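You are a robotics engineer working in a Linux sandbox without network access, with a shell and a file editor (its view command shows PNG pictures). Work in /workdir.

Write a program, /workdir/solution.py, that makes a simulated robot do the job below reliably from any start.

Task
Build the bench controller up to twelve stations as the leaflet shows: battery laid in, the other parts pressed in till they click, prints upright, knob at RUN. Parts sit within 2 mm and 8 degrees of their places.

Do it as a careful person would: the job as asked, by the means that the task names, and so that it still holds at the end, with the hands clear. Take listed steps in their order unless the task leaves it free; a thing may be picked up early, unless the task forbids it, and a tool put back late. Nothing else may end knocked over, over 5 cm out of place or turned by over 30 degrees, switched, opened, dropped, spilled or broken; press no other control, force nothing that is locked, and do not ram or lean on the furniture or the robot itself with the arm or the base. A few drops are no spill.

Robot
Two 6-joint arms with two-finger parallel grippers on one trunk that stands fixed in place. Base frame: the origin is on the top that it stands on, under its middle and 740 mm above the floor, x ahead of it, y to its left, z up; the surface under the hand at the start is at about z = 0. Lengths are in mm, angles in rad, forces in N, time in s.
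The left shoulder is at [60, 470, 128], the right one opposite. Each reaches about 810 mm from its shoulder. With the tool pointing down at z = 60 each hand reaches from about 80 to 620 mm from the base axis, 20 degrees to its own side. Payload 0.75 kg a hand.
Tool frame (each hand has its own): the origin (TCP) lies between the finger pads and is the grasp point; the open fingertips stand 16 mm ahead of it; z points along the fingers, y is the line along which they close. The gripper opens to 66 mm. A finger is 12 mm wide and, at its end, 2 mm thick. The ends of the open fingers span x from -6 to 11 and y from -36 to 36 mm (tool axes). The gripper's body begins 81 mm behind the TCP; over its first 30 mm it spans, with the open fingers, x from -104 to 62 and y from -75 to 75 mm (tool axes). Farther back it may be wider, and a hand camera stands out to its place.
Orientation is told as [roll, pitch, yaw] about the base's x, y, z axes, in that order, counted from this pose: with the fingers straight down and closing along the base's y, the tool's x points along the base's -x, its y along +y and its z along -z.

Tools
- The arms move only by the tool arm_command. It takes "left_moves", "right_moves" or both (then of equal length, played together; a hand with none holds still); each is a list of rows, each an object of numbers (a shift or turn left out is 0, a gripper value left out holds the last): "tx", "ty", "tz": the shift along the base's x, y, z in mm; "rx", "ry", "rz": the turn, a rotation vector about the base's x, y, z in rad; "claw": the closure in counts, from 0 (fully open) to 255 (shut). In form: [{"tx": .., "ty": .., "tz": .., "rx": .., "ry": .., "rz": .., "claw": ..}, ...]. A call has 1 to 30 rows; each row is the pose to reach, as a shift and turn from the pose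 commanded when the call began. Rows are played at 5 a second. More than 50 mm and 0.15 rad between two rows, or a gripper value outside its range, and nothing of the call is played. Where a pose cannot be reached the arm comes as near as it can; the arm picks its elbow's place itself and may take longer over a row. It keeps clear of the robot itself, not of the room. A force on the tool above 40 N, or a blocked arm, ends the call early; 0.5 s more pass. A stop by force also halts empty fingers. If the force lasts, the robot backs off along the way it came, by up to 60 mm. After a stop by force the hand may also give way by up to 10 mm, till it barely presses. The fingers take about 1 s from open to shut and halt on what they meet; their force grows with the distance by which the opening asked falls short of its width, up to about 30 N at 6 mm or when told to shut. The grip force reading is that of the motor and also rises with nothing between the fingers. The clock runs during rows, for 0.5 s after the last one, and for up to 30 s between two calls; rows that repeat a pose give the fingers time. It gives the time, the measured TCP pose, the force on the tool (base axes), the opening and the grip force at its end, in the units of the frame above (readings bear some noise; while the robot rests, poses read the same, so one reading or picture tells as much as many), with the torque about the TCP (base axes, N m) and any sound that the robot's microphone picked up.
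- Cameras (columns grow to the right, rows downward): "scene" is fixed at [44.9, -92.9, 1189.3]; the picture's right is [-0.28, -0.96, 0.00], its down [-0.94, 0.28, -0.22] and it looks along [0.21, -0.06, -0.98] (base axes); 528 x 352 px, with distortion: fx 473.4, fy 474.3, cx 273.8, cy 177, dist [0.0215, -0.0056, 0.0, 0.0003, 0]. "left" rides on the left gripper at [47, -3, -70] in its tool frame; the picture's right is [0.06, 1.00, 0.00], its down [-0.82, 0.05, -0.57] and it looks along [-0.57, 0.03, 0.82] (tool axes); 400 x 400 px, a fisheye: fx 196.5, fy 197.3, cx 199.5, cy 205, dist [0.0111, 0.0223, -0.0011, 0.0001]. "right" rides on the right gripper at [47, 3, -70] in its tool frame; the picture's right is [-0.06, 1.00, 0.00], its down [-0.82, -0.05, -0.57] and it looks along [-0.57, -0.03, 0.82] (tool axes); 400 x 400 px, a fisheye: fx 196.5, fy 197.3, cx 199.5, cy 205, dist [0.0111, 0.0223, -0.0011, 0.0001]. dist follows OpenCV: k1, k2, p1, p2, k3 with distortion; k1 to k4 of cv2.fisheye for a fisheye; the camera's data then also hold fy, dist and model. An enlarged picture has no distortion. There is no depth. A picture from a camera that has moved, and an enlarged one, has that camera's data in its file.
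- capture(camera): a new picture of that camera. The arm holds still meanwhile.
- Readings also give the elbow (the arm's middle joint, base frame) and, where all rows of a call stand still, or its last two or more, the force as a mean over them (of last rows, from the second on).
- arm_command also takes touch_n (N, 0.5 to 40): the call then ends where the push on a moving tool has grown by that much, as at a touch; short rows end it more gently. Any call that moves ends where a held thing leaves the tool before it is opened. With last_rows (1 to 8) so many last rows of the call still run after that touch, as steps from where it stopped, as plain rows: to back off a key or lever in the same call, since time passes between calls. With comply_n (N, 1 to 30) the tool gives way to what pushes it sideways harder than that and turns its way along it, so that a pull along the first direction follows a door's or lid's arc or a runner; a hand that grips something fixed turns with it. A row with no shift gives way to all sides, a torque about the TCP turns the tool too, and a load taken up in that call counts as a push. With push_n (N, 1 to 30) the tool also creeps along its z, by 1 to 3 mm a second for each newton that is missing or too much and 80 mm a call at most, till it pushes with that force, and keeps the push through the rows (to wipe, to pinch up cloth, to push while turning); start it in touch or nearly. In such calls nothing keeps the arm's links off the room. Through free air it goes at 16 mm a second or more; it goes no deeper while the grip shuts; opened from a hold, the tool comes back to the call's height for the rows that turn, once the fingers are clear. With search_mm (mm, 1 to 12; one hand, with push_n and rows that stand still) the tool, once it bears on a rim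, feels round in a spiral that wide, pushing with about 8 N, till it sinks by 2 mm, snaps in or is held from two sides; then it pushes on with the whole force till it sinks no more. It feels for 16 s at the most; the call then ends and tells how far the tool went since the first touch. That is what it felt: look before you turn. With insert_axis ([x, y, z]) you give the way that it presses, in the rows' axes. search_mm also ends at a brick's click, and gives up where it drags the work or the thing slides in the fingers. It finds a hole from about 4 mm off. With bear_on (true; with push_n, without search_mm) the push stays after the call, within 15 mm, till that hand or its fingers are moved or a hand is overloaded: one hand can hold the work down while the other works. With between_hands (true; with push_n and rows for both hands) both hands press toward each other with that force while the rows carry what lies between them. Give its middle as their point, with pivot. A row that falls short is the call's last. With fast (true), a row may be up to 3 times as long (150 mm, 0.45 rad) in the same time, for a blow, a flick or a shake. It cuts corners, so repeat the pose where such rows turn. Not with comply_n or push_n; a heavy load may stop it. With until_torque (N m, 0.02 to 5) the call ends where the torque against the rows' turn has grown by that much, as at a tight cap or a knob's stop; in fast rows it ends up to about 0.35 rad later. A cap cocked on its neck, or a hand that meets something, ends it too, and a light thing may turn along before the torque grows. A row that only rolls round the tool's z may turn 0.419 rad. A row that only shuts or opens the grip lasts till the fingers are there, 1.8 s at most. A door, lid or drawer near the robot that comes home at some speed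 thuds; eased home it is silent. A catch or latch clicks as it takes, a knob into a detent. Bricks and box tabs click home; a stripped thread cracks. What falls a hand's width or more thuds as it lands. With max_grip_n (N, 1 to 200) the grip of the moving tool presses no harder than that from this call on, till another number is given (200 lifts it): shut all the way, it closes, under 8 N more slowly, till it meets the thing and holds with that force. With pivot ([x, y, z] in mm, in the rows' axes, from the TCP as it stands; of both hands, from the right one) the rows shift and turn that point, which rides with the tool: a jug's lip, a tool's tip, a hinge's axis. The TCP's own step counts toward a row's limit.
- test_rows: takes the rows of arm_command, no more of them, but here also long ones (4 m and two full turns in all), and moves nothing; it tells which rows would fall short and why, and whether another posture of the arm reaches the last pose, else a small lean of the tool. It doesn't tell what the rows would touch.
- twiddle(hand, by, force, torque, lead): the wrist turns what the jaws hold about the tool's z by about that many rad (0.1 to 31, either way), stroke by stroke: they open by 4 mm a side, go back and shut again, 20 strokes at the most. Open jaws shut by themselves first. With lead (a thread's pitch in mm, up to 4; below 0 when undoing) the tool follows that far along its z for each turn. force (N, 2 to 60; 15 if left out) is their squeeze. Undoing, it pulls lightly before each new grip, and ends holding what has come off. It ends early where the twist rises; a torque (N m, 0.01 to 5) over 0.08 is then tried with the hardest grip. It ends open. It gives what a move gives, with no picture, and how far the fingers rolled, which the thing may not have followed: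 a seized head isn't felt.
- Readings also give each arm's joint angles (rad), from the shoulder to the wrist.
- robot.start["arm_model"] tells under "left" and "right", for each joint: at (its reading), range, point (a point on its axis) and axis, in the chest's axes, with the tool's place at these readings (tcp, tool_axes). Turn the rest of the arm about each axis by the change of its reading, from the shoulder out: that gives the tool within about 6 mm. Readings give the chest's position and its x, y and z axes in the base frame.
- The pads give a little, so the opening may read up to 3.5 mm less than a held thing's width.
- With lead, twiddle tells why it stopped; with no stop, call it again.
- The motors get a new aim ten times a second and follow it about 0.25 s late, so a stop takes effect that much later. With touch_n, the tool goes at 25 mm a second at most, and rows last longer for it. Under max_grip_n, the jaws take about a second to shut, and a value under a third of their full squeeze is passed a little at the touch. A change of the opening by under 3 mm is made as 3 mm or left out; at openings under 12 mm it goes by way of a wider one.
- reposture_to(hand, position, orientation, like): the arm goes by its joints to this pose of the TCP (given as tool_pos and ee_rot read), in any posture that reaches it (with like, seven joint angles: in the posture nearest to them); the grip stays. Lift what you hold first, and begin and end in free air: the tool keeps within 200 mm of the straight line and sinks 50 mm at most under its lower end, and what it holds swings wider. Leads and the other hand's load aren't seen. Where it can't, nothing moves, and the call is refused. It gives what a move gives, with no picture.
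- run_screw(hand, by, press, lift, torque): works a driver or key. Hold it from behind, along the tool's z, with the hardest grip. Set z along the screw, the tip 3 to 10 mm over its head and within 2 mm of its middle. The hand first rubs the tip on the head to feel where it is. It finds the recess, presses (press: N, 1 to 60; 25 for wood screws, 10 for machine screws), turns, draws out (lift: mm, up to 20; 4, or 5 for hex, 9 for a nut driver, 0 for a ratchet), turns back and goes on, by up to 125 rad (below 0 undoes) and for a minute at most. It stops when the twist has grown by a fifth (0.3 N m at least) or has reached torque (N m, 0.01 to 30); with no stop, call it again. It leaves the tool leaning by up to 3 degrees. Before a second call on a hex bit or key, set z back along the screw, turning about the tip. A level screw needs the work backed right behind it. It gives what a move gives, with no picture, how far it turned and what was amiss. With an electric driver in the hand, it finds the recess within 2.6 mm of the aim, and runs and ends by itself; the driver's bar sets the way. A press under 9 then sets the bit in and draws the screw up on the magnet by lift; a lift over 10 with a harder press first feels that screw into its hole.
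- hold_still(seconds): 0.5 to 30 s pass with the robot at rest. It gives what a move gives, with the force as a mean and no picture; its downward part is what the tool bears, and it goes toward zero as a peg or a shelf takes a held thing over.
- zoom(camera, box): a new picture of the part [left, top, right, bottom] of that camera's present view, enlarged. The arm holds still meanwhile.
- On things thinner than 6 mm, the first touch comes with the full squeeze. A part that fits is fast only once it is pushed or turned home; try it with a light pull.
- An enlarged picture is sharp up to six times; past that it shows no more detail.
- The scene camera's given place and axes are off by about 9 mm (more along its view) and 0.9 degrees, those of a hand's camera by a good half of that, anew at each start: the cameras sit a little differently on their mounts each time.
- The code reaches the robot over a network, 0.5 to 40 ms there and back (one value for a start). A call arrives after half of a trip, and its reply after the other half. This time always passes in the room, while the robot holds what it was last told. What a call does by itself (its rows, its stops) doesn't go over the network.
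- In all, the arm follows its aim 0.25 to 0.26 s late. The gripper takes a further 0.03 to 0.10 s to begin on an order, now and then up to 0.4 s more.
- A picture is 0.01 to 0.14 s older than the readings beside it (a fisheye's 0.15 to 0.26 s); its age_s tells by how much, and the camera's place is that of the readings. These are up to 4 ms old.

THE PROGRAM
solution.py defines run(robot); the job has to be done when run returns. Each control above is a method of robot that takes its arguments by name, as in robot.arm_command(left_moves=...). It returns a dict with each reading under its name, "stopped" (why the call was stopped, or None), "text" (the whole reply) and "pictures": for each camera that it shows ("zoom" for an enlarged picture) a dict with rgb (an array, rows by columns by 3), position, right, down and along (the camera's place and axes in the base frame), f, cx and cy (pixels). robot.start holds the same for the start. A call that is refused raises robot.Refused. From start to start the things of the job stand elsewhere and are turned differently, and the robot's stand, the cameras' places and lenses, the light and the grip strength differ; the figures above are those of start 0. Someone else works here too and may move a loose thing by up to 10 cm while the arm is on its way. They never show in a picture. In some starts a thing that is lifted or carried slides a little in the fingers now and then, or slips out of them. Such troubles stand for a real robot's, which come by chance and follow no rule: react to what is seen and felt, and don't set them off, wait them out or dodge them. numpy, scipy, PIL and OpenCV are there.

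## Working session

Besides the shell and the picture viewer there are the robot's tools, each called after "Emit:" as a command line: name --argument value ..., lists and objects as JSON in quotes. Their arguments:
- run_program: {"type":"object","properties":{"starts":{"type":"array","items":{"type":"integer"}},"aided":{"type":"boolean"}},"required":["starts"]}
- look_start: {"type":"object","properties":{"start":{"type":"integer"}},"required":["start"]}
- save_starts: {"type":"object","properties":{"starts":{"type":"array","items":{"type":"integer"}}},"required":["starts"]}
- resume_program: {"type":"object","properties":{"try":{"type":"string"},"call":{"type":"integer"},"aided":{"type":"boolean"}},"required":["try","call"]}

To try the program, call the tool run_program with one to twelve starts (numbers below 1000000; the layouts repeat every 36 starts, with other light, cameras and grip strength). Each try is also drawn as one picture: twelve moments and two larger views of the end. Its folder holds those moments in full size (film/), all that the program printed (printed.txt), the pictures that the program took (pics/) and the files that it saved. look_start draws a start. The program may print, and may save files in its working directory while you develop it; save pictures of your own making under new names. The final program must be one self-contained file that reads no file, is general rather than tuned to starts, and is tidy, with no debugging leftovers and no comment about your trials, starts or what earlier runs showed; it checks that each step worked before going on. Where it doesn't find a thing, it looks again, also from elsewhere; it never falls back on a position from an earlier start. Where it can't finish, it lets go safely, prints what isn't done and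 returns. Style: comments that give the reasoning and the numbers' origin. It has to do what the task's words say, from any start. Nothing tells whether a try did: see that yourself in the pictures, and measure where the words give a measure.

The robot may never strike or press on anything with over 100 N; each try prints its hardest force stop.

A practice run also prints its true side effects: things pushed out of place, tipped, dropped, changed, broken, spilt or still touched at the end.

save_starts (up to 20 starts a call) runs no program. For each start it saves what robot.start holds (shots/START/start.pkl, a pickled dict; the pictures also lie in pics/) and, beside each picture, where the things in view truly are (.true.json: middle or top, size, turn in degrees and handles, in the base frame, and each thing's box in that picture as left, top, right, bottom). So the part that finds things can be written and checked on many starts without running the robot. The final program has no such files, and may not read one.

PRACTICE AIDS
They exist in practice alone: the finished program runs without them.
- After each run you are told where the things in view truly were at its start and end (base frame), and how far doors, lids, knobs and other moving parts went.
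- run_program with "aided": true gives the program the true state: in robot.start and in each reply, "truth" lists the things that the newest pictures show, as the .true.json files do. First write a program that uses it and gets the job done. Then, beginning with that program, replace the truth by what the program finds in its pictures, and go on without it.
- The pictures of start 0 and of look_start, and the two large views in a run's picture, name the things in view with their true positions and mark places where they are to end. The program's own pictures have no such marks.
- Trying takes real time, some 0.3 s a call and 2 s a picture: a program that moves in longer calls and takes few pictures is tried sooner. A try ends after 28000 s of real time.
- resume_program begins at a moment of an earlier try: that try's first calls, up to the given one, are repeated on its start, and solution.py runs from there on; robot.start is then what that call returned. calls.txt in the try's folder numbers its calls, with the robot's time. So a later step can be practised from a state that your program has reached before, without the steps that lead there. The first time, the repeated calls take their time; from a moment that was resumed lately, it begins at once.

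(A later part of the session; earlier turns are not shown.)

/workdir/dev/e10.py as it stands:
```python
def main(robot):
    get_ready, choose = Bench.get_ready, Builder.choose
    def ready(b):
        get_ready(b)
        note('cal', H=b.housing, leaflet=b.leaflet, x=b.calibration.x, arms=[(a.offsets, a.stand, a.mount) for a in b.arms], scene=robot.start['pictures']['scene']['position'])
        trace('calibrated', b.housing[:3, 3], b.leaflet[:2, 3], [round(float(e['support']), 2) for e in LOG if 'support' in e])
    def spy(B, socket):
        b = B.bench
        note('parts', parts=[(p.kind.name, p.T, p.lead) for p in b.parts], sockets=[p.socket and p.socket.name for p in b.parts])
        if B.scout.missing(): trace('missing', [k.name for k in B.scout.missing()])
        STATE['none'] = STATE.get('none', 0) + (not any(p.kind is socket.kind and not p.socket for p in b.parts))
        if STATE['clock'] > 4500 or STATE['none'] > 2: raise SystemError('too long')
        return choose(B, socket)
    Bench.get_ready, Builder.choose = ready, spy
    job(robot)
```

Emit:
run_program --starts '[400,37,73,56,58,34]' --aided true

```text
start 400: the program ran to its end; ended at 170 s after 149 calls; force stops 0; side effects: none; picture: runs/034_start400/film.png
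truly, at the start (base frame, mm): backup battery middle [521.0, 34.0, 9.0], turned 163.0 degrees; two-station module middle [365.0, 135.0, 11.0], turned -129.0 degrees; two-station module middle [205.0, 153.0, 11.0], turned 87.0 degrees; two-station module middle [520.0, 206.0, 11.0], turned -4.0 degrees; two-station module middle [512.0, 312.0, 11.0], turned -90.0 degrees; two-station module middle [538.0, -66.0, 11.0], turned 36.0 degrees; two-station module middle [163.0, -117.0, 11.0], turned -166.0 degrees; green terminal block middle [170.0, -243.0, 10.0], turned -45.0 degrees; green terminal block middle [318.0, -576.0, 10.0], turned 138.0 degrees; green terminal block middle [376.0, -383.0, 10.0], turned -154.0 degrees; green terminal block middle [515.0, -232.0, 10.0], turned 100.0 degrees; green terminal block middle [94.0, -608.0, 10.0], turned -164.0 degrees; green terminal block middle [232.0, -665.0, 10.0], turned -47.0 degrees; white terminal block middle [307.0, -374.0, 10.0], turned -29.0 degrees; blue fuse carrier middle [442.0, 143.0, 8.0], turned 71.0 degrees; orange sensor link middle [296.0, 290.0, 9.0], turned -112.0 degrees
truly, at the end (base frame, mm): backup battery middle [521.0, 34.0, 9.0], turned 163.0 degrees; two-station module middle [365.0, 135.0, 11.0], turned -129.0 degrees; two-station module middle [205.0, 153.0, 11.0], turned 87.0 degrees; two-station module middle [512.0, 312.0, 11.0], turned -90.0 degrees; two-station module middle [538.0, -66.0, 11.0], turned 36.0 degrees; two-station module middle [163.0, -117.0, 11.0], turned -166.0 degrees; green terminal block middle [170.0, -243.0, 10.0], turned -45.0 degrees; green terminal block middle [318.0, -576.0, 10.0], turned 138.0 degrees; green terminal block middle [376.0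, -383.0, 10.0], turned -154.0 degrees; green terminal block middle [515.0, -232.0, 10.0], turned 100.0 degrees; green terminal block middle [94.0, -608.0, 10.0], turned -164.0 degrees; green terminal block middle [232.0, -665.0, 10.0], turned -47.0 degrees; white terminal block middle [307.0, -374.0, 10.0], turned -29.0 degrees; blue fuse carrier middle [442.0, 143.0, 8.0], turned 71.0 degrees; orange sensor link middle [296.0, 290.0, 9.0], turned -112.0 degrees; red blanking cap middle [172.0, -50.0, 9.0], turned -37.0 degrees
165.6 missing []

start 37: the program ran to its end; ended at 234 s after 212 calls; force stops 0; side effects: none; picture: runs/034_start37/film.png
truly, at the start (base frame, mm): backup battery middle [487.0, 339.0, 9.0], turned 12.0 degrees; two-station module middle [328.0, 436.0, 11.0], turned -97.0 degrees; two-station module middle [402.0, 325.0, 11.0], turned -22.0 degrees; two-station module middle [111.0, 137.0, 11.0], turned -96.0 degrees; two-station module middle [183.0, 176.0, 11.0], turned -115.0 degrees; two-station module middle [405.0, 577.0, 11.0], turned -121.0 degrees; two-station module middle [320.0, 271.0, 11.0], turned 123.0 degrees; green terminal block middle [520.0, -55.0, 10.0], turned 154.0 degrees; green terminal block middle [234.0, -370.0, 10.0], turned -56.0 degrees; green terminal block middle [391.0, -184.0, 10.0], turned -100.0 degrees; green terminal block middle [193.0, 95.0, 10.0], turned 42.0 degrees; green terminal block middle [317.0, -189.0, 10.0], turned 120.0 degrees; green terminal block middle [156.0, -80.0, 10.0], turned 31.0 degrees; white terminal block middle [257.0, -214.0, 10.0], turned 44.0 degrees; blue fuse carrier middle [301.0, 336.0, 8.0], turned 35.0 degrees; orange sensor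 link middle [522.0, 141.0, 9.0], turned -57.0 degrees
truly, at the end (base frame, mm): backup battery middle [487.0, 339.0, 9.0], turned 12.0 degrees; two-station module middle [328.0, 436.0, 11.0], turned -97.0 degrees; two-station module middle [402.0, 325.0, 11.0], turned -22.0 degrees; two-station module middle [111.0, 137.0, 11.0], turned -96.0 degrees; two-station module middle [183.0, 176.0, 11.0], turned -115.0 degrees; two-station module middle [405.0, 577.0, 11.0], turned -121.0 degrees; two-station module middle [320.0, 271.0, 11.0], turned 123.0 degrees; green terminal block middle [520.0, -55.0, 10.0], turned 154.0 degrees; green terminal block middle [391.0, -184.0, 10.0], turned -100.0 degrees; green terminal block middle [193.0, 95.0, 10.0], turned 42.0 degrees; green terminal block middle [317.0, -189.0, 10.0], turned 120.0 degrees; green terminal block middle [156.0, -80.0, 10.0], turned 31.0 degrees; white terminal block middle [257.0, -214.0, 10.0], turned 44.0 degrees; blue fuse carrier middle [301.0, 336.0, 8.0], turned 35.0 degrees; orange sensor link middle [522.0, 141.0, 9.0], turned -57.0 degrees; red blanking cap middle [457.0, 235.0, 9.0], turned 129.0 degrees
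232.2 missing []

start 73: the program ran to its end; ended at 197 s after 167 calls; force stops 0; side effects: none; picture: runs/034_start73/film.png
truly, at the start (base frame, mm): backup battery middle [487.0, 339.0, 9.0], turned 12.0 degrees; two-station module middle [328.0, 436.0, 11.0], turned -97.0 degrees; two-station module middle [402.0, 325.0, 11.0], turned -22.0 degrees; two-station module middle [111.0, 137.0, 11.0], turned -96.0 degrees; two-station module middle [183.0, 176.0, 11.0], turned -115.0 degrees; two-station module middle [405.0, 577.0, 11.0], turned -121.0 degrees; two-station module middle [320.0, 271.0, 11.0], turned 123.0 degrees; green terminal block middle [234.0, -370.0, 10.0], turned -56.0 degrees; green terminal block middle [391.0, -184.0, 10.0], turned -100.0 degrees; green terminal block middle [193.0, 95.0, 10.0], turned 42.0 degrees; green terminal block middle [317.0, -189.0, 10.0], turned 120.0 degrees; green terminal block middle [156.0, -80.0, 10.0], turned 31.0 degrees; white terminal block middle [257.0, -214.0, 10.0], turned 44.0 degrees; blue fuse carrier middle [301.0, 336.0, 8.0], turned 35.0 degrees; red blanking cap middle [457.0, 235.0, 9.0], turned 129.0 degrees; red blanking cap middle [219.0, 275.0, 9.0], turned 120.0 degrees
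truly, at the end (base frame, mm): backup battery middle [487.0, 339.0, 9.0], turned 12.0 degrees; two-station module middle [328.0, 436.0, 11.0], turned -97.0 degrees; two-station module middle [402.0, 325.0, 11.0], turned -22.0 degrees; two-station module middle [111.0, 137.0, 11.0], turned -96.0 degrees; two-station module middle [183.0, 176.0, 11.0], turned -115.0 degrees; two-station module middle [405.0, 577.0, 11.0], turned -121.0 degrees; two-station module middle [320.0, 271.0, 11.0], turned 123.0 degrees; green terminal block middle [520.0, -55.0, 10.0], turned 154.0 degrees; green terminal block middle [234.0, -370.0, 10.0], turned -56.0 degrees; green terminal block middle [391.0, -184.0, 10.0], turned -100.0 degrees; green terminal block middle [193.0, 95.0, 10.0], turned 42.0 degrees; green terminal block middle [317.0, -189.0, 10.0], turned 120.0 degrees; green terminal block middle [156.0, -80.0, 10.0], turned 31.0 degrees; white terminal block middle [257.0, -214.0, 10.0], turned 44.0 degrees; blue fuse carrier middle [301.0, 336.0, 8.0], turned 35.0 degrees; orange sensor link middle [522.0, 141.0, 9.0], turned -57.0 degrees
194.4 missing []

start 56: the program ran to its end; ended at 214 s after 192 calls; force stops 0; side effects: none; picture: runs/034_start56/film.png
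truly, at the start (base frame, mm): backup battery middle [434.0, 220.0, 9.0], turned 53.0 degrees; two-station module middle [214.0, 200.0, 11.0], turned -82.0 degrees; two-station module middle [336.0, 155.0, 11.0], turned 137.0 degrees; two-station module middle [257.0, 302.0, 11.0], turned 0.0 degrees; two-station module middle [573.0, 231.0, 11.0], turned 82.0 degrees; two-station module middle [72.0, 69.0, 11.0], turned -34.0 degrees; two-station module middle [460.0, 469.0, 11.0], turned -115.0 degrees; green terminal block middle [190.0, -488.0, 10.0], turned -82.0 degrees; green terminal block middle [226.0, -331.0, 10.0], turned 48.0 degrees; green terminal block middle [187.0, -164.0, 10.0], turned 46.0 degrees; green terminal block middle [557.0, -295.0, 10.0], turned -141.0 degrees; green terminal block middle [164.0, -548.0, 10.0], turned -172.0 degrees; green terminal block middle [97.0, -186.0, 10.0], turned -131.0 degrees; blue fuse carrier middle [127.0, 2.0, 8.0], turned 147.0 degrees; orange sensor link middle [381.0, 285.0, 9.0], turned -39.0 degrees; red blanking cap middle [353.0, 227.0, 9.0], turned 171.0 degrees
truly, at the end (base frame, mm): backup battery middle [434.0, 220.0, 9.0], turned 53.0 degrees; two-station module middle [214.0, 200.0, 11.0], turned -82.0 degrees; two-station module middle [336.0, 155.0, 11.0], turned 137.0 degrees; two-station module middle [257.0, 302.0, 11.0], turned 0.0 degrees; two-station module middle [573.0, 231.0, 11.0], turned 82.0 degrees; two-station module middle [72.0, 69.0, 11.0], turned -34.0 degrees; two-station module middle [460.0, 469.0, 11.0], turned -115.0 degrees; green terminal block middle [190.0, -488.0, 10.0], turned -82.0 degrees; green terminal block middle [226.0, -331.0, 10.0], turned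 48.0 degrees; green terminal block middle [187.0, -164.0, 10.0], turned 46.0 degrees; green terminal block middle [557.0, -295.0, 10.0], turned -141.0 degrees; green terminal block middle [164.0, -548.0, 10.0], turned -172.0 degrees; green terminal block middle [97.0, -186.0, 10.0], turned -131.0 degrees; white terminal block middle [401.0, -253.0, 10.0], turned 117.0 degrees; blue fuse carrier middle [127.0, 2.0, 8.0], turned 147.0 degrees; orange sensor link middle [381.0, 285.0, 9.0], turned -39.0 degrees
213.3 missing []

start 58: the program ran to its end; ended at 166 s after 138 calls; force stops 0; side effects: none; picture: runs/034_start58/film.png
truly, at the start (base frame, mm): backup battery middle [538.0, 350.0, 9.0], turned 87.0 degrees; two-station module middle [298.0, 291.0, 11.0], turned 167.0 degrees; two-station module middle [394.0, 296.0, 11.0], turned -161.0 degrees; two-station module middle [356.0, 409.0, 11.0], turned -12.0 degrees; two-station module middle [145.0, 292.0, 11.0], turned 145.0 degrees; two-station module middle [453.0, 308.0, 11.0], turned -150.0 degrees; two-station module middle [340.0, 522.0, 11.0], turned -176.0 degrees; green terminal block middle [166.0, 83.0, 10.0], turned -27.0 degrees; green terminal block middle [149.0, -263.0, 10.0], turned -89.0 degrees; green terminal block middle [282.0, -158.0, 10.0], turned -124.0 degrees; green terminal block middle [190.0, -1.0, 10.0], turned 44.0 degrees; green terminal block middle [548.0, -27.0, 10.0], turned -33.0 degrees; green terminal block middle [537.0, 43.0, 10.0], turned 29.0 degrees; white terminal block middle [513.0, -333.0, 10.0], turned -154.0 degrees; blue fuse carrier middle [177.0, 421.0, 8.0], turned 173.0 degrees; orange sensor link middle [234.0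, 351.0, 9.0], turned -14.0 degrees
truly, at the end (base frame, mm): backup battery middle [538.0, 350.0, 9.0], turned 87.0 degrees; two-station module middle [298.0, 291.0, 11.0], turned 167.0 degrees; two-station module middle [394.0, 296.0, 11.0], turned -161.0 degrees; two-station module middle [356.0, 409.0, 11.0], turned -12.0 degrees; two-station module middle [145.0, 292.0, 11.0], turned 145.0 degrees; two-station module middle [453.0, 308.0, 11.0], turned -150.0 degrees; two-station module middle [340.0, 522.0, 11.0], turned -176.0 degrees; green terminal block middle [166.0, 83.0, 10.0], turned -27.0 degrees; green terminal block middle [149.0, -263.0, 10.0], turned -89.0 degrees; green terminal block middle [282.0, -158.0, 10.0], turned -124.0 degrees; green terminal block middle [190.0, -1.0, 10.0], turned 44.0 degrees; green terminal block middle [548.0, -27.0, 10.0], turned -33.0 degrees; green terminal block middle [537.0, 43.0, 10.0], turned 29.0 degrees; white terminal block middle [513.0, -333.0, 10.0], turned -154.0 degrees; blue fuse carrier middle [177.0, 421.0, 8.0], turned 175.0 degrees; orange sensor link middle [234.0, 351.0, 9.0], turned -14.0 degrees
165.0 missing []

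start 34: the program ran to its end; ended at 215 s after 202 calls; force stops 0; side effects: none; picture: runs/034_start34/film.png
truly, at the start (base frame, mm): backup battery middle [432.0, 298.0, 9.0], turned -52.0 degrees; two-station module middle [517.0, 249.0, 11.0], turned 107.0 degrees; two-station module middle [333.0, 474.0, 11.0], turned -8.0 degrees; two-station module middle [582.0, 480.0, 11.0], turned -99.0 degrees; two-station module middle [178.0, 245.0, 11.0], turned -7.0 degrees; two-station module middle [351.0, 310.0, 11.0], turned -44.0 degrees; two-station module middle [221.0, 408.0, 11.0], turned 75.0 degrees; green terminal block middle [369.0, -154.0, 10.0], turned 47.0 degrees; green terminal block middle [180.0, -273.0, 10.0], turned -22.0 degrees; green terminal block middle [169.0, -385.0, 10.0], turned 93.0 degrees; green terminal block middle [583.0, -105.0, 10.0], turned -16.0 degrees; green terminal block middle [287.0, -321.0, 10.0], turned -147.0 degrees; green terminal block middle [535.0, -85.0, 10.0], turned 118.0 degrees; white terminal block middle [444.0, -182.0, 10.0], turned 21.0 degrees; blue fuse carrier middle [92.0, 300.0, 8.0], turned 70.0 degrees; orange sensor link middle [398.0, 523.0, 9.0], turned 159.0 degrees
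truly, at the end (base frame, mm): backup battery middle [432.0, 298.0, 9.0], turned -52.0 degrees; two-station module middle [517.0, 249.0, 11.0], turned 107.0 degrees; two-station module middle [333.0, 474.0, 11.0], turned -8.0 degrees; two-station module middle [582.0, 480.0, 11.0], turned -99.0 degrees; two-station module middle [178.0, 245.0, 11.0], turned -7.0 degrees; two-station module middle [351.0, 310.0, 11.0], turned -44.0 degrees; two-station module middle [221.0, 408.0, 11.0], turned 75.0 degrees; green terminal block middle [369.0, -154.0, 10.0], turned 47.0 degrees; green terminal block middle [180.0, -273.0, 10.0], turned -22.0 degrees; green terminal block middle [169.0, -385.0, 10.0], turned 93.0 degrees; green terminal block middle [583.0, -105.0, 10.0], turned -16.0 degrees; green terminal block middle [287.0, -321.0, 10.0], turned -147.0 degrees; green terminal block middle [535.0, -85.0, 10.0], turned 118.0 degrees; white terminal block middle [444.0, -182.0, 10.0], turned 21.0 degrees; blue fuse carrier middle [92.0, 300.0, 8.0], turned 70.0 degrees; orange sensor link middle [398.0, 523.0, 9.0], turned 159.0 degrees
214.3 missing []
```

```bash
cd /workdir && cp tmp/final_034.py solution.py; ls runs | tail -6
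```

```text
034_start34
034_start37
034_start400
034_start56
034_start58
034_start73
```

```bash
cd /workdir && cp -r src tmp/src_034 && cat src/*.py dev/harness.py dev/e10.py > solution.py
```

```text
(no output)
```

Emit:
run_program --starts '[182,183,185,186,187,188,189,190,191,194,195,196]' --aided true

```text
start 182: the program ran to its end; ended at 1639 s after 1216 calls; force stops 0; side effects: none; picture: runs/035_start182/film.png
truly, at the start (base frame, mm): backup battery middle [415.0, 393.0, 9.0], turned 57.0 degrees; two-station module middle [495.0, 516.0, 11.0], turned 99.0 degrees; two-station module middle [70.0, 160.0, 11.0], turned -74.0 degrees; two-station module middle [351.0, 444.0, 11.0], turned 177.0 degrees; two-station module middle [145.0, 107.0, 11.0], turned -23.0 degrees; two-station module middle [254.0, 611.0, 11.0], turned -110.0 degrees; two-station module middle [444.0, 312.0, 11.0], turned -66.0 degrees; green terminal block middle [360.0, -123.0, 10.0], turned -5.0 degrees; green terminal block middle [81.0, 16.0, 10.0], turned -58.0 degrees; green terminal block middle [146.0, -271.0, 10.0], turned 31.0 degrees; green terminal block middle [56.0, -78.0, 10.0], turned 131.0 degrees; green terminal block middle [187.0, -127.0, 10.0], turned 151.0 degrees; green terminal block middle [201.0, -181.0, 10.0], turned -88.0 degrees; white terminal block middle [447.0, 55.0, 10.0], turned -54.0 degrees; blue fuse carrier middle [277.0, 445.0, 8.0], turned 88.0 degrees; orange sensor link middle [134.0, 335.0, 9.0], turned 67.0 degrees
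truly, at the end (base frame, mm): backup battery middle [371.0, 210.0, 77.0], turned -90.0 degrees; two-station module middle [269.0, 6.0, 62.0], turned -90.0 degrees; two-station module middle [269.0, 126.0, 62.0], turned -90.0 degrees; two-station module middle [269.0, 66.0, 62.0], turned -90.0 degrees; two-station module middle [269.0, -24.0, 62.0], turned -90.0 degrees; two-station module middle [269.0, 36.0, 62.0], turned -90.0 degrees; two-station module middle [269.0, 96.0, 62.0], turned -90.0 degrees; green terminal block middle [222.0, -24.0, 68.0], turned -91.0 degrees; green terminal block middle [222.0, 126.0, 68.0], turned -89.0 degrees; green terminal block middle [222.0, 6.0, 68.0], turned -92.0 degrees; green terminal block middle [222.0, 96.0, 68.0], turned -91.0 degrees; green terminal block middle [222.0, 66.0, 68.0], turned -89.0 degrees; green terminal block middle [222.0, 36.0, 68.0], turned -90.0 degrees; blue fuse carrier middle [269.0, 156.0, 57.0], turned -90.0 degrees; orange sensor link middle [308.0, 210.0, 77.0], turned -91.0 degrees; red blanking cap middle [219.0, 210.0, 77.0], turned 32.0 degrees
At the bay 1: the module has moved.
At the bay 1: the module is not where it was.
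At the bay 3: the module has slid in the fingers.
At the terminal 2: the green block did not go in.
At the terminal 3: the green block has slid in the fingers.
At the terminal 3: the green block has slid in the fingers.
At the cover: the cover has slid in the fingers.
All parts are fitted.

start 183: the program ran to its end; ended at 1647 s after 1170 calls; force stops 0; side effects: none; picture: runs/035_start183/film.png
truly, at the start (base frame, mm): backup battery middle [371.0, 459.0, 9.0], turned -79.0 degrees; two-station module middle [467.0, 326.0, 11.0], turned 34.0 degrees; two-station module middle [220.0, 456.0, 11.0], turned -102.0 degrees; two-station module middle [380.0, 398.0, 11.0], turned -175.0 degrees; two-station module middle [128.0, 208.0, 11.0], turned -88.0 degrees; two-station module middle [237.0, 538.0, 11.0], turned 151.0 degrees; two-station module middle [313.0, 560.0, 11.0], turned -60.0 degrees; green terminal block middle [233.0, -354.0, 10.0], turned 144.0 degrees; green terminal block middle [208.0, -269.0, 10.0], turned -178.0 degrees; green terminal block middle [77.0, -295.0, 10.0], turned 53.0 degrees; green terminal block middle [216.0, -187.0, 10.0], turned 134.0 degrees; green terminal block middle [306.0, -405.0, 10.0], turned 61.0 degrees; green terminal block middle [298.0, -131.0, 10.0], turned 133.0 degrees; white terminal block middle [138.0, -75.0, 10.0], turned 135.0 degrees; blue fuse carrier middle [178.0, 361.0, 8.0], turned -42.0 degrees; orange sensor link middle [145.0, 285.0, 9.0], turned -47.0 degrees
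truly, at the end (base frame, mm): backup battery middle [371.0, 210.0, 77.0], turned -90.0 degrees; two-station module middle [269.0, 66.0, 62.0], turned -90.0 degrees; two-station module middle [269.0, -24.0, 62.0], turned -90.0 degrees; two-station module middle [269.0, 96.0, 62.0], turned -90.0 degrees; two-station module middle [269.0, 126.0, 62.0], turned -90.0 degrees; two-station module middle [269.0, 36.0, 62.0], turned -90.0 degrees; two-station module middle [269.0, 6.0, 62.0], turned -90.0 degrees; green terminal block middle [222.0, 126.0, 68.0], turned -91.0 degrees; green terminal block middle [222.0, 96.0, 68.0], turned -90.0 degrees; white terminal block middle [222.0, 156.0, 68.0], turned -90.0 degrees; blue fuse carrier middle [269.0, 156.0, 57.0], turned -90.0 degrees; orange sensor link middle [308.0, 210.0, 77.0], turned -90.0 degrees; red blanking cap middle [261.0, 210.0, 77.0], turned -57.0 degrees; red blanking cap middle [219.0, 210.0, 77.0], turned -134.0 degrees; selector knob middle [363.0, 12.0, 88.0], turned -90.0 degrees; wiring cover middle [253.0, 67.0, 91.0], turned -90.0 degrees
At the bay 6: the module has slid in the fingers.
At the terminal 4: the green block has slid in the fingers.
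At the terminal 5: the green block has slid in the fingers.
At the fuse: the fuse carrier has slid in the fingers.
At the common terminal: the white block has slid in the fingers.
At the battery: the battery is not home.
At the knob: the knob has slid in the fingers.
All parts are fitted.

start 185: the program ran to its end; ended at 1223 s after 920 calls; force stops 0; side effects: none; picture: runs/035_start185/film.png
truly, at the start (base frame, mm): backup battery middle [458.0, 350.0, 9.0], turned 15.0 degrees; two-station module middle [278.0, 508.0, 11.0], turned -174.0 degrees; two-station module middle [179.0, 82.0, 11.0], turned 143.0 degrees; two-station module middle [465.0, 280.0, 11.0], turned 129.0 degrees; two-station module middle [197.0, 428.0, 11.0], turned -117.0 degrees; two-station module middle [118.0, 258.0, 11.0], turned 179.0 degrees; two-station module middle [319.0, 380.0, 11.0], turned -97.0 degrees; green terminal block middle [169.0, -268.0, 10.0], turned -6.0 degrees; green terminal block middle [540.0, -130.0, 10.0], turned -179.0 degrees; green terminal block middle [159.0, -177.0, 10.0], turned 77.0 degrees; green terminal block middle [542.0, -75.0, 10.0], turned 122.0 degrees; green terminal block middle [324.0, -404.0, 10.0], turned -176.0 degrees; green terminal block middle [228.0, -169.0, 10.0], turned -132.0 degrees; white terminal block middle [307.0, -471.0, 10.0], turned -28.0 degrees; blue fuse carrier middle [371.0, 481.0, 8.0], turned 49.0 degrees; orange sensor link middle [88.0, 157.0, 9.0], turned -48.0 degrees
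truly, at the end (base frame, mm): backup battery middle [422.0, 160.0, 77.0], turned -90.0 degrees; two-station module middle [319.0, -14.0, 62.0], turned -90.0 degrees; two-station module middle [319.0, 76.0, 62.0], turned -90.0 degrees; two-station module middle [319.0, 16.0, 62.0], turned -90.0 degrees; two-station module middle [319.0, -74.0, 62.0], turned -90.0 degrees; two-station module middle [319.0, 46.0, 62.0], turned -90.0 degrees; two-station module middle [319.0, -44.0, 62.0], turned -90.0 degrees; green terminal block middle [272.0, 16.0, 68.0], turned -90.0 degrees; green terminal block middle [272.0, 76.0, 68.0], turned -91.0 degrees; green terminal block middle [272.0, -14.0, 68.0], turned -90.0 degrees; green terminal block middle [272.0, 46.0, 68.0], turned -90.0 degrees; blue fuse carrier middle [319.0, 106.0, 57.0], turned -90.0 degrees; orange sensor link middle [358.0, 160.0, 77.0], turned -90.0 degrees; red blanking cap middle [269.0, 160.0, 77.0], turned 179.0 degrees; red blanking cap middle [311.0, 160.0, 77.0], turned -97.0 degrees; selector knob middle [413.0, -38.0, 88.0], turned -90.0 degrees
All parts are fitted.

start 186: the program ran to its end; ended at 1433 s after 994 calls; force stops 0; side effects: none; picture: runs/035_start186/film.png
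truly, at the start (base frame, mm): backup battery middle [372.0, 281.0, 9.0], turned -49.0 degrees; two-station module middle [567.0, 399.0, 11.0], turned -131.0 degrees; two-station module middle [128.0, 97.0, 11.0], turned -9.0 degrees; two-station module middle [111.0, 197.0, 11.0], turned -45.0 degrees; two-station module middle [260.0, 367.0, 11.0], turned 166.0 degrees; two-station module middle [232.0, 530.0, 11.0], turned -20.0 degrees; two-station module middle [407.0, 388.0, 11.0], turned -98.0 degrees; green terminal block middle [113.0, -348.0, 10.0], turned -98.0 degrees; green terminal block middle [120.0, -215.0, 10.0], turned 140.0 degrees; green terminal block middle [385.0, -185.0, 10.0], turned -129.0 degrees; green terminal block middle [293.0, -319.0, 10.0], turned -50.0 degrees; green terminal block middle [154.0, -23.0, 10.0], turned 143.0 degrees; green terminal block middle [336.0, -459.0, 10.0], turned -175.0 degrees; white terminal block middle [423.0, -377.0, 10.0], turned -110.0 degrees; blue fuse carrier middle [161.0, 378.0, 8.0], turned -98.0 degrees; orange sensor link middle [266.0, 260.0, 9.0], turned -129.0 degrees
truly, at the end (base frame, mm): backup battery middle [421.0, 161.0, 77.0], turned -90.0 degrees; two-station module middle [319.0, -44.0, 62.0], turned -90.0 degrees; two-station module middle [319.0, -74.0, 62.0], turned -90.0 degrees; two-station module middle [319.0, -14.0, 62.0], turned -90.0 degrees; two-station module middle [319.0, 76.0, 62.0], turned -90.0 degrees; two-station module middle [319.0, 16.0, 62.0], turned -90.0 degrees; two-station module middle [319.0, 46.0, 62.0], turned -90.0 degrees; green terminal block middle [272.0, -14.0, 68.0], turned -90.0 degrees; green terminal block middle [272.0, -44.0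, 68.0], turned -90.0 degrees; green terminal block middle [272.0, 76.0, 68.0], turned -90.0 degrees; white terminal block middle [272.0, 106.0, 68.0], turned -91.0 degrees; blue fuse carrier middle [319.0, 106.0, 57.0], turned -90.0 degrees; orange sensor link middle [358.0, 160.0, 77.0], turned -90.0 degrees; red blanking cap middle [311.0, 160.0, 77.0], turned -69.0 degrees; red blanking cap middle [269.0, 160.0, 77.0], turned -36.0 degrees; selector knob middle [413.0, -38.0, 88.0], turned -90.0 degrees
At the bay 5: stopped in row 5 (left hand): the held thing left the tool.
At the bay 5: the module has slipped from the fingers.
At the bay 6: the module has slid in the fingers.
At the sensor link: the sensor link has slid in the fingers.
All parts are fitted.

start 187: the program ran to its end; ended at 1385 s after 984 calls; force stops 0; side effects: none; picture: runs/035_start187/film.png
truly, at the start (base frame, mm): backup battery middle [579.0, 485.0, 9.0], turned -72.0 degrees; two-station module middle [225.0, 378.0, 11.0], turned 88.0 degrees; two-station module middle [121.0, 132.0, 11.0], turned -130.0 degrees; two-station module middle [450.0, 370.0, 11.0], turned -107.0 degrees; two-station module middle [224.0, 600.0, 11.0], turned 22.0 degrees; two-station module middle [524.0, 292.0, 11.0], turned -180.0 degrees; two-station module middle [285.0, 705.0, 11.0], turned 43.0 degrees; green terminal block middle [273.0, -167.0, 10.0], turned 112.0 degrees; green terminal block middle [160.0, -50.0, 10.0], turned 48.0 degrees; green terminal block middle [387.0, -47.0, 10.0], turned 114.0 degrees; green terminal block middle [172.0, 36.0, 10.0], turned 169.0 degrees; green terminal block middle [539.0, -50.0, 10.0], turned -134.0 degrees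; green terminal block middle [313.0, -249.0, 10.0], turned -7.0 degrees; white terminal block middle [189.0, -225.0, 10.0], turned 159.0 degrees; blue fuse carrier middle [303.0, 411.0, 8.0], turned -108.0 degrees; orange sensor link middle [487.0, 435.0, 9.0], turned -122.0 degrees
truly, at the end (base frame, mm): backup battery middle [421.0, 261.0, 77.0], turned -90.0 degrees; two-station module middle [319.0, 146.0, 62.0], turned -89.0 degrees; two-station module middle [319.0, 176.0, 62.0], turned -90.0 degrees; two-station module middle [319.0, 116.0, 62.0], turned -90.0 degrees; two-station module middle [319.0, 56.0, 62.0], turned -90.0 degrees; two-station module middle [319.0, 86.0, 62.0], turned -90.0 degrees; two-station module middle [319.0, 26.0, 62.0], turned -90.0 degrees; green terminal block middle [272.0, 116.0, 68.0], turned -90.0 degrees; green terminal block middle [272.0, 176.0, 68.0], turned -92.0 degrees; green terminal block middle [272.0, 146.0, 68.0], turned -90.0 degrees; green terminal block middle [272.0, 56.0, 68.0], turned -90.0 degrees; white terminal block middle [272.0, 206.0, 68.0], turned -91.0 degrees; blue fuse carrier middle [319.0, 206.0, 57.0], turned -90.0 degrees; orange sensor link middle [358.0, 260.0, 77.0], turned -90.0 degrees; red blanking cap middle [311.0, 260.0, 77.0], turned -108.0 degrees; red blanking cap middle [269.0, 260.0, 77.0], turned -160.0 degrees
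At the bay 6: the module has slid in the fingers.
At the cover: the cover has slid in the fingers.
All parts are fitted.

start 188: the program ran to its end; ended at 1590 s after 1086 calls; force stops 0; side effects: none; picture: runs/035_start188/film.png
truly, at the start (base frame, mm): backup battery middle [533.0, 28.0, 9.0], turned -92.0 degrees; two-station module middle [271.0, 196.0, 11.0], turned -16.0 degrees; two-station module middle [335.0, 257.0, 11.0], turned -72.0 degrees; two-station module middle [264.0, 295.0, 11.0], turned 119.0 degrees; two-station module middle [537.0, -168.0, 11.0], turned 143.0 degrees; two-station module middle [510.0, 176.0, 11.0], turned 43.0 degrees; two-station module middle [338.0, 186.0, 11.0], turned 84.0 degrees; green terminal block middle [206.0, -42.0, 10.0], turned -76.0 degrees; green terminal block middle [557.0, -296.0, 10.0], turned -62.0 degrees; green terminal block middle [269.0, -248.0, 10.0], turned 178.0 degrees; green terminal block middle [326.0, -353.0, 10.0], turned -82.0 degrees; green terminal block middle [295.0, -314.0, 10.0], turned 180.0 degrees; green terminal block middle [72.0, -328.0, 10.0], turned 160.0 degrees; white terminal block middle [160.0, -238.0, 10.0], turned -125.0 degrees; blue fuse carrier middle [102.0, 201.0, 8.0], turned -104.0 degrees; orange sensor link middle [185.0, 318.0, 9.0], turned 97.0 degrees
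truly, at the end (base frame, mm): backup battery middle [421.0, 60.0, 77.0], turned -90.0 degrees; two-station module middle [319.0, -144.0, 62.0], turned -89.0 degrees; two-station module middle [319.0, -54.0, 62.0], turned -90.0 degrees; two-station module middle [319.0, -174.0, 62.0], turned -90.0 degrees; two-station module middle [319.0, -84.0, 62.0], turned -90.0 degrees; two-station module middle [319.0, -24.0, 62.0], turned -90.0 degrees; green terminal block middle [272.0, -24.0, 68.0], turned -90.0 degrees; green terminal block middle [272.0, -144.0, 68.0], turned -90.0 degrees; green terminal block middle [272.0, -114.0, 68.0], turned -90.0 degrees; white terminal block middle [272.0, 6.0, 68.0], turned -90.0 degrees; blue fuse carrier middle [319.0, 6.0, 57.0], turned -90.0 degrees; orange sensor link middle [358.0, 60.0, 77.0], turned -90.0 degrees; red blanking cap middle [311.0, 60.0, 77.0], turned 128.0 degrees; red blanking cap middle [269.0, 60.0, 77.0], turned 78.0 degrees; selector knob middle [413.0, -138.0, 88.0], turned -90.0 degrees; wiring cover middle [303.0, -83.0, 91.0], turned -90.0 degrees
At the bay 2: stopped in row 1 (left hand): the held thing left the tool.
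At the bay 2: the module has slipped from the fingers.
At the terminal 6: the green block is not home.
All parts are fitted.

start 189: the program ran to its end; ended at 1589 s after 1111 calls; force stops 0; side effects: none; picture: runs/035_start189/film.png
truly, at the start (base frame, mm): backup battery middle [378.0, 253.0, 9.0], turned 19.0 degrees; two-station module middle [358.0, 380.0, 11.0], turned 166.0 degrees; two-station module middle [261.0, 344.0, 11.0], turned -46.0 degrees; two-station module middle [485.0, 485.0, 11.0], turned -94.0 degrees; two-station module middle [296.0, 599.0, 11.0], turned -32.0 degrees; two-station module middle [386.0, 495.0, 11.0], turned 18.0 degrees; two-station module middle [525.0, 138.0, 11.0], turned -6.0 degrees; green terminal block middle [141.0, 87.0, 10.0], turned -37.0 degrees; green terminal block middle [536.0, -144.0, 10.0], turned -106.0 degrees; green terminal block middle [305.0, -173.0, 10.0], turned 157.0 degrees; green terminal block middle [122.0, -171.0, 10.0], turned 118.0 degrees; green terminal block middle [165.0, -358.0, 10.0], turned -63.0 degrees; green terminal block middle [208.0, -399.0, 10.0], turned -13.0 degrees; white terminal block middle [599.0, -218.0, 10.0], turned -56.0 degrees; blue fuse carrier middle [579.0, 293.0, 8.0], turned 174.0 degrees; orange sensor link middle [442.0, 553.0, 9.0], turned 84.0 degrees
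truly, at the end (base frame, mm): backup battery middle [421.0, 160.0, 77.0], turned -90.0 degrees; two-station module middle [319.0, 46.0, 62.0], turned -90.0 degrees; two-station module middle [319.0, 16.0, 62.0], turned -90.0 degrees; two-station module middle [319.0, -74.0, 62.0], turned -90.0 degrees; two-station module middle [319.0, -44.0, 62.0], turned -90.0 degrees; two-station module middle [319.0, -14.0, 62.0], turned -90.0 degrees; green terminal block middle [272.0, 76.0, 68.0], turned -92.0 degrees; green terminal block middle [272.0, -74.0, 68.0], turned -90.0 degrees; blue fuse carrier middle [319.0, 106.0, 57.0], turned -90.0 degrees; orange sensor link middle [358.0, 160.0, 77.0], turned -90.0 degrees; red blanking cap middle [269.0, 160.0, 77.0], turned 12.0 degrees; red blanking cap middle [311.0, 160.0, 77.0], turned 117.0 degrees; selector knob middle [413.0, -38.0, 88.0], turned -90.0 degrees; wiring cover middle [303.0, 16.0, 91.0], turned -90.0 degrees
At the bay 1: the module has slid in the fingers.
At the bay 6: stopped in row 15 (left hand): the held thing left the tool.
At the bay 6: the module has slipped from the fingers.
At the fuse: the fuse carrier has slid in the fingers.
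At the fuse: the fuse carrier sits askew in the fingers.
All parts are fitted.

start 190: the program ran to its end; ended at 1584 s after 1123 calls; force stops 0; side effects: none; picture: runs/035_start190/film.png
truly, at the start (base frame, mm): backup battery middle [382.0, 360.0, 9.0], turned -72.0 degrees; two-station module middle [374.0, 281.0, 11.0], turned 180.0 degrees; two-station module middle [384.0, 493.0, 11.0], turned -49.0 degrees; two-station module middle [110.0, 105.0, 11.0], turned -78.0 degrees; two-station module middle [454.0, 214.0, 11.0], turned -153.0 degrees; two-station module middle [321.0, 138.0, 11.0], turned 128.0 degrees; green terminal block middle [203.0, -435.0, 10.0], turned -171.0 degrees; green terminal block middle [248.0, -477.0, 10.0], turned -129.0 degrees; green terminal block middle [161.0, -125.0, 10.0], turned 118.0 degrees; green terminal block middle [487.0, -257.0, 10.0], turned -91.0 degrees; green terminal block middle [417.0, -399.0, 10.0], turned 150.0 degrees; green terminal block middle [313.0, -389.0, 10.0], turned 120.0 degrees; white terminal block middle [313.0, -266.0, 10.0], turned -22.0 degrees; blue fuse carrier middle [172.0, 290.0, 8.0], turned -169.0 degrees; orange sensor link middle [533.0, 88.0, 9.0], turned -165.0 degrees; red blanking cap middle [517.0, 164.0, 9.0], turned -75.0 degrees
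truly, at the end (base frame, mm): backup battery middle [422.0, 61.0, 77.0], turned -90.0 degrees; two-station module middle [319.0, -84.0, 62.0], turned -90.0 degrees; two-station module middle [319.0, -144.0, 62.0], turned -90.0 degrees; two-station module middle [319.0, -24.0, 62.0], turned -90.0 degrees; two-station module middle [319.0, -114.0, 62.0], turned -91.0 degrees; two-station module middle [319.0, -54.0, 62.0], turned -90.0 degrees; green terminal block middle [272.0, -174.0, 68.0], turned -90.0 degrees; green terminal block middle [272.0, -114.0, 68.0], turned -90.0 degrees; green terminal block middle [272.0, -24.0, 68.0], turned -90.0 degrees; green terminal block middle [272.0, -144.0, 68.0], turned -90.0 degrees; green terminal block middle [272.0, -54.0, 68.0], turned -90.0 degrees; white terminal block middle [272.0, 6.0, 68.0], turned -90.0 degrees; blue fuse carrier middle [319.0, 6.0, 57.0], turned -90.0 degrees; red blanking cap middle [269.0, 60.0, 77.0], turned -24.0 degrees; red blanking cap middle [311.0, 60.0, 77.0], turned 168.0 degrees; selector knob middle [413.0, -138.0, 88.0], turned -90.0 degrees
At the bay 1: stopped in row 5 (left hand): the held thing left the tool.
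At the bay 1: the module has slipped from the fingers.
At the bay 2: the module has slid in the fingers.
At the bay 6: the fingers did not get round the module.
At the bay 6: the fingers did not get round the module.
At the bay 6: the fingers did not get round the module.
At the bay 6: the fingers did not get round the module.
At the bay 6: the fingers did not get round the module.
At the terminal 2: the green block is not where it was.
At the terminal 2: the green block has slid in the fingers.
At the terminal 5: the green block has slid in the fingers.
All parts are fitted.

start 191: the program ran to its end; ended at 1896 s after 1366 calls; force stops 0; side effects: none; picture: runs/035_start191/film.png
truly, at the start (base frame, mm): backup battery middle [529.0, -163.0, 9.0], turned -52.0 degrees; two-station module middle [374.0, 242.0, 11.0], turned -66.0 degrees; two-station module middle [177.0, -80.0, 11.0], turned -175.0 degrees; two-station module middle [427.0, 113.0, 11.0], turned 47.0 degrees; two-station module middle [496.0, 212.0, 11.0], turned 100.0 degrees; two-station module middle [344.0, 110.0, 11.0], turned 21.0 degrees; two-station module middle [113.0, 88.0, 11.0], turned 72.0 degrees; green terminal block middle [166.0, -342.0, 10.0], turned 145.0 degrees; green terminal block middle [190.0, -560.0, 10.0], turned -128.0 degrees; green terminal block middle [144.0, -186.0, 10.0], turned -161.0 degrees; green terminal block middle [107.0, -231.0, 10.0], turned 144.0 degrees; green terminal block middle [291.0, -442.0, 10.0], turned -133.0 degrees; white terminal block middle [317.0, -536.0, 10.0], turned 146.0 degrees; blue fuse carrier middle [252.0, 71.0, 8.0], turned -28.0 degrees; orange sensor link middle [116.0, 204.0, 9.0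], turned -19.0 degrees; red blanking cap middle [289.0, 260.0, 9.0], turned -125.0 degrees
truly, at the end (base frame, mm): backup battery middle [421.0, -40.0, 77.0], turned -90.0 degrees; two-station module middle [319.0, -244.0, 62.0], turned -90.0 degrees; two-station module middle [319.0, -154.0, 62.0], turned -90.0 degrees; two-station module middle [319.0, -214.0, 62.0], turned -90.0 degrees; two-station module middle [319.0, -184.0, 62.0], turned -90.0 degrees; two-station module middle [319.0, -124.0, 62.0], turned -90.0 degrees; green terminal block middle [272.0, -184.0, 68.0], turned -91.0 degrees; green terminal block middle [272.0, -124.0, 68.0], turned -90.0 degrees; green terminal block middle [272.0, -154.0, 68.0], turned -90.0 degrees; green terminal block middle [272.0, -214.0, 68.0], turned -90.0 degrees; white terminal block middle [272.0, -94.0, 68.0], turned -90.0 degrees; blue fuse carrier middle [319.0, -94.0, 57.0], turned -90.0 degrees; orange sensor link middle [358.0, -40.0, 77.0], turned -90.0 degrees; red blanking cap middle [311.0, -40.0, 77.0], turned -163.0 degrees; red blanking cap middle [269.0, -40.0, 77.0], turned -30.0 degrees; selector knob middle [413.0, -238.0, 88.0], turned -91.0 degrees
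At the bay 3: the module has slid in the fingers.
At the bay 3: the module has slid in the fingers.
At the bay 3: stopped in row 11 (right hand): the held thing left the tool.
At the bay 3: the module has slipped from the fingers.
At the bay 5: stopped in row 5 (left hand): the held thing left the tool.
At the bay 5: the module has slipped from the fingers.
At the terminal 3: the green block has slid in the fingers.
At the terminal 6: the green block has slid in the fingers.
At the fuse: the fuse carrier has slid in the fingers.
At the battery: the battery has slid in the fingers.
At the battery: the battery has slid in the fingers.
At the cap 1: the cap is not where it was.
All parts are fitted.

start 194: the program ran to its end; ended at 1465 s after 1049 calls; force stops 0; side effects: none; picture: runs/035_start194/film.png
truly, at the start (base frame, mm): backup battery middle [453.0, 406.0, 9.0], turned 67.0 degrees; two-station module middle [198.0, 274.0, 11.0], turned 177.0 degrees; two-station module middle [477.0, 317.0, 11.0], turned -158.0 degrees; two-station module middle [594.0, 500.0, 11.0], turned 109.0 degrees; two-station module middle [426.0, 512.0, 11.0], turned -7.0 degrees; two-station module middle [206.0, 590.0, 11.0], turned 175.0 degrees; two-station module middle [540.0, 277.0, 11.0], turned 38.0 degrees; green terminal block middle [189.0, -124.0, 10.0], turned -81.0 degrees; green terminal block middle [307.0, -362.0, 10.0], turned -48.0 degrees; green terminal block middle [473.0, -113.0, 10.0], turned 27.0 degrees; green terminal block middle [420.0, -119.0, 10.0], turned -107.0 degrees; green terminal block middle [558.0, 35.0, 10.0], turned -172.0 degrees; green terminal block middle [157.0, 50.0, 10.0], turned -175.0 degrees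; white terminal block middle [91.0, -209.0, 10.0], turned 45.0 degrees; blue fuse carrier middle [142.0, 373.0, 8.0], turned -159.0 degrees; orange sensor link middle [358.0, 311.0, 9.0], turned 92.0 degrees
truly, at the end (base frame, mm): backup battery middle [421.0, 210.0, 77.0], turned -90.0 degrees; two-station module middle [319.0, 6.0, 62.0], turned -90.0 degrees; two-station module middle [319.0, 126.0, 62.0], turned -90.0 degrees; two-station module middle [319.0, -24.0, 62.0], turned -90.0 degrees; two-station module middle [319.0, 36.0, 62.0], turned -90.0 degrees; two-station module middle [319.0, 66.0, 62.0], turned -90.0 degrees; two-station module middle [319.0, 96.0, 62.0], turned -89.0 degrees; green terminal block middle [272.0, 126.0, 68.0], turned -92.0 degrees; blue fuse carrier middle [319.0, 156.0, 57.0], turned -88.0 degrees; orange sensor link middle [358.0, 210.0, 77.0], turned -90.0 degrees; red blanking cap middle [311.0, 210.0, 77.0], turned 137.0 degrees; red blanking cap middle [269.0, 210.0, 77.0], turned -106.0 degrees; selector knob middle [413.0, 12.0, 88.0], turned -89.0 degrees; wiring cover middle [303.0, 66.0, 91.0], turned -90.0 degrees
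At the terminal 6: the green block is not where it was.
At the common terminal: the white block has slid in the fingers.
At the knob: the knob has slid in the fingers.
All parts are fitted.

start 195: the program ran to its end; ended at 1430 s after 1005 calls; force stops 0; side effects: none; picture: runs/035_start195/film.png
truly, at the start (base frame, mm): backup battery middle [532.0, 24.0, 9.0], turned -50.0 degrees; two-station module middle [245.0, 259.0, 11.0], turned -129.0 degrees; two-station module middle [541.0, 116.0, 11.0], turned -128.0 degrees; two-station module middle [393.0, 179.0, 11.0], turned 35.0 degrees; two-station module middle [174.0, 66.0, 11.0], turned 13.0 degrees; two-station module middle [184.0, 398.0, 11.0], turned -165.0 degrees; two-station module middle [271.0, 429.0, 11.0], turned 163.0 degrees; green terminal block middle [202.0, -79.0, 10.0], turned -4.0 degrees; green terminal block middle [198.0, -15.0, 10.0], turned 113.0 degrees; green terminal block middle [189.0, -398.0, 10.0], turned -117.0 degrees; green terminal block middle [134.0, -124.0, 10.0], turned 66.0 degrees; green terminal block middle [226.0, -363.0, 10.0], turned -100.0 degrees; green terminal block middle [414.0, -290.0, 10.0], turned -56.0 degrees; white terminal block middle [231.0, -490.0, 10.0], turned -18.0 degrees; blue fuse carrier middle [549.0, 399.0, 8.0], turned 11.0 degrees; orange sensor link middle [484.0, 292.0, 9.0], turned -159.0 degrees
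truly, at the end (base frame, mm): backup battery middle [421.0, 60.0, 77.0], turned -90.0 degrees; two-station module middle [319.0, -54.0, 62.0], turned -90.0 degrees; two-station module middle [319.0, -144.0, 62.0], turned -90.0 degrees; two-station module middle [319.0, -84.0, 62.0], turned -90.0 degrees; two-station module middle [319.0, -24.0, 62.0], turned -90.0 degrees; two-station module middle [319.0, -174.0, 62.0], turned -90.0 degrees; two-station module middle [319.0, -114.0, 62.0], turned -90.0 degrees; green terminal block middle [272.0, -84.0, 68.0], turned -90.0 degrees; green terminal block middle [272.0, -24.0, 68.0], turned -90.0 degrees; green terminal block middle [272.0, -54.0, 68.0], turned -91.0 degrees; orange sensor link middle [358.0, 60.0, 77.0], turned -90.0 degrees; red blanking cap middle [269.0, 60.0, 77.0], turned -31.0 degrees; red blanking cap middle [311.0, 60.0, 77.0], turned -141.0 degrees; selector knob middle [413.0, -138.0, 88.0], turned -89.0 degrees; wiring cover middle [303.0, -84.0, 91.0], turned -90.0 degrees
At the bay 1: the module is not where it was.
All parts are fitted.

start 196: the program ran to its end; ended at 1310 s after 954 calls; force stops 1, the hardest at 44 N; side effects: none; picture: runs/035_start196/film.png
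truly, at the start (base frame, mm): backup battery middle [341.0, 84.0, 9.0], turned 19.0 degrees; two-station module middle [334.0, 342.0, 11.0], turned -49.0 degrees; two-station module middle [84.0, 201.0, 11.0], turned 78.0 degrees; two-station module middle [237.0, 252.0, 11.0], turned -92.0 degrees; two-station module middle [171.0, 369.0, 11.0], turned -111.0 degrees; two-station module middle [55.0, 117.0, 11.0], turned -64.0 degrees; two-station module middle [492.0, 55.0, 11.0], turned 59.0 degrees; green terminal block middle [190.0, -97.0, 10.0], turned 173.0 degrees; green terminal block middle [193.0, -633.0, 10.0], turned -83.0 degrees; green terminal block middle [533.0, -298.0, 10.0], turned -1.0 degrees; green terminal block middle [397.0, -383.0, 10.0], turned -39.0 degrees; green terminal block middle [126.0, -349.0, 10.0], turned 120.0 degrees; green terminal block middle [208.0, -379.0, 10.0], turned -27.0 degrees; white terminal block middle [285.0, -617.0, 10.0], turned 136.0 degrees; blue fuse carrier middle [419.0, 280.0, 8.0], turned 149.0 degrees; orange sensor link middle [253.0, 137.0, 9.0], turned -80.0 degrees
truly, at the end (base frame, mm): backup battery middle [421.0, -40.0, 77.0], turned -90.0 degrees; two-station module middle [319.0, -244.0, 62.0], turned -90.0 degrees; two-station module middle [319.0, -154.0, 62.0], turned -90.0 degrees; two-station module middle [319.0, -184.0, 62.0], turned -90.0 degrees; two-station module middle [319.0, -214.0, 62.0], turned -90.0 degrees; blue fuse carrier middle [319.0, -94.0, 57.0], turned -91.0 degrees; orange sensor link middle [358.0, -40.0, 77.0], turned -89.0 degrees; red blanking cap middle [269.0, -40.0, 77.0], turned -47.0 degrees; red blanking cap middle [311.0, -40.0, 77.0],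 turned 13.0 degrees; selector knob middle [413.0, -238.0, 88.0], turned -89.0 degrees; wiring cover middle [303.0, -183.0, 91.0], turned -90.0 degrees
All parts are fitted.
```

```bash
cd /workdir && cp tmp/final_034.py solution.py
```

```text
(no output)
```

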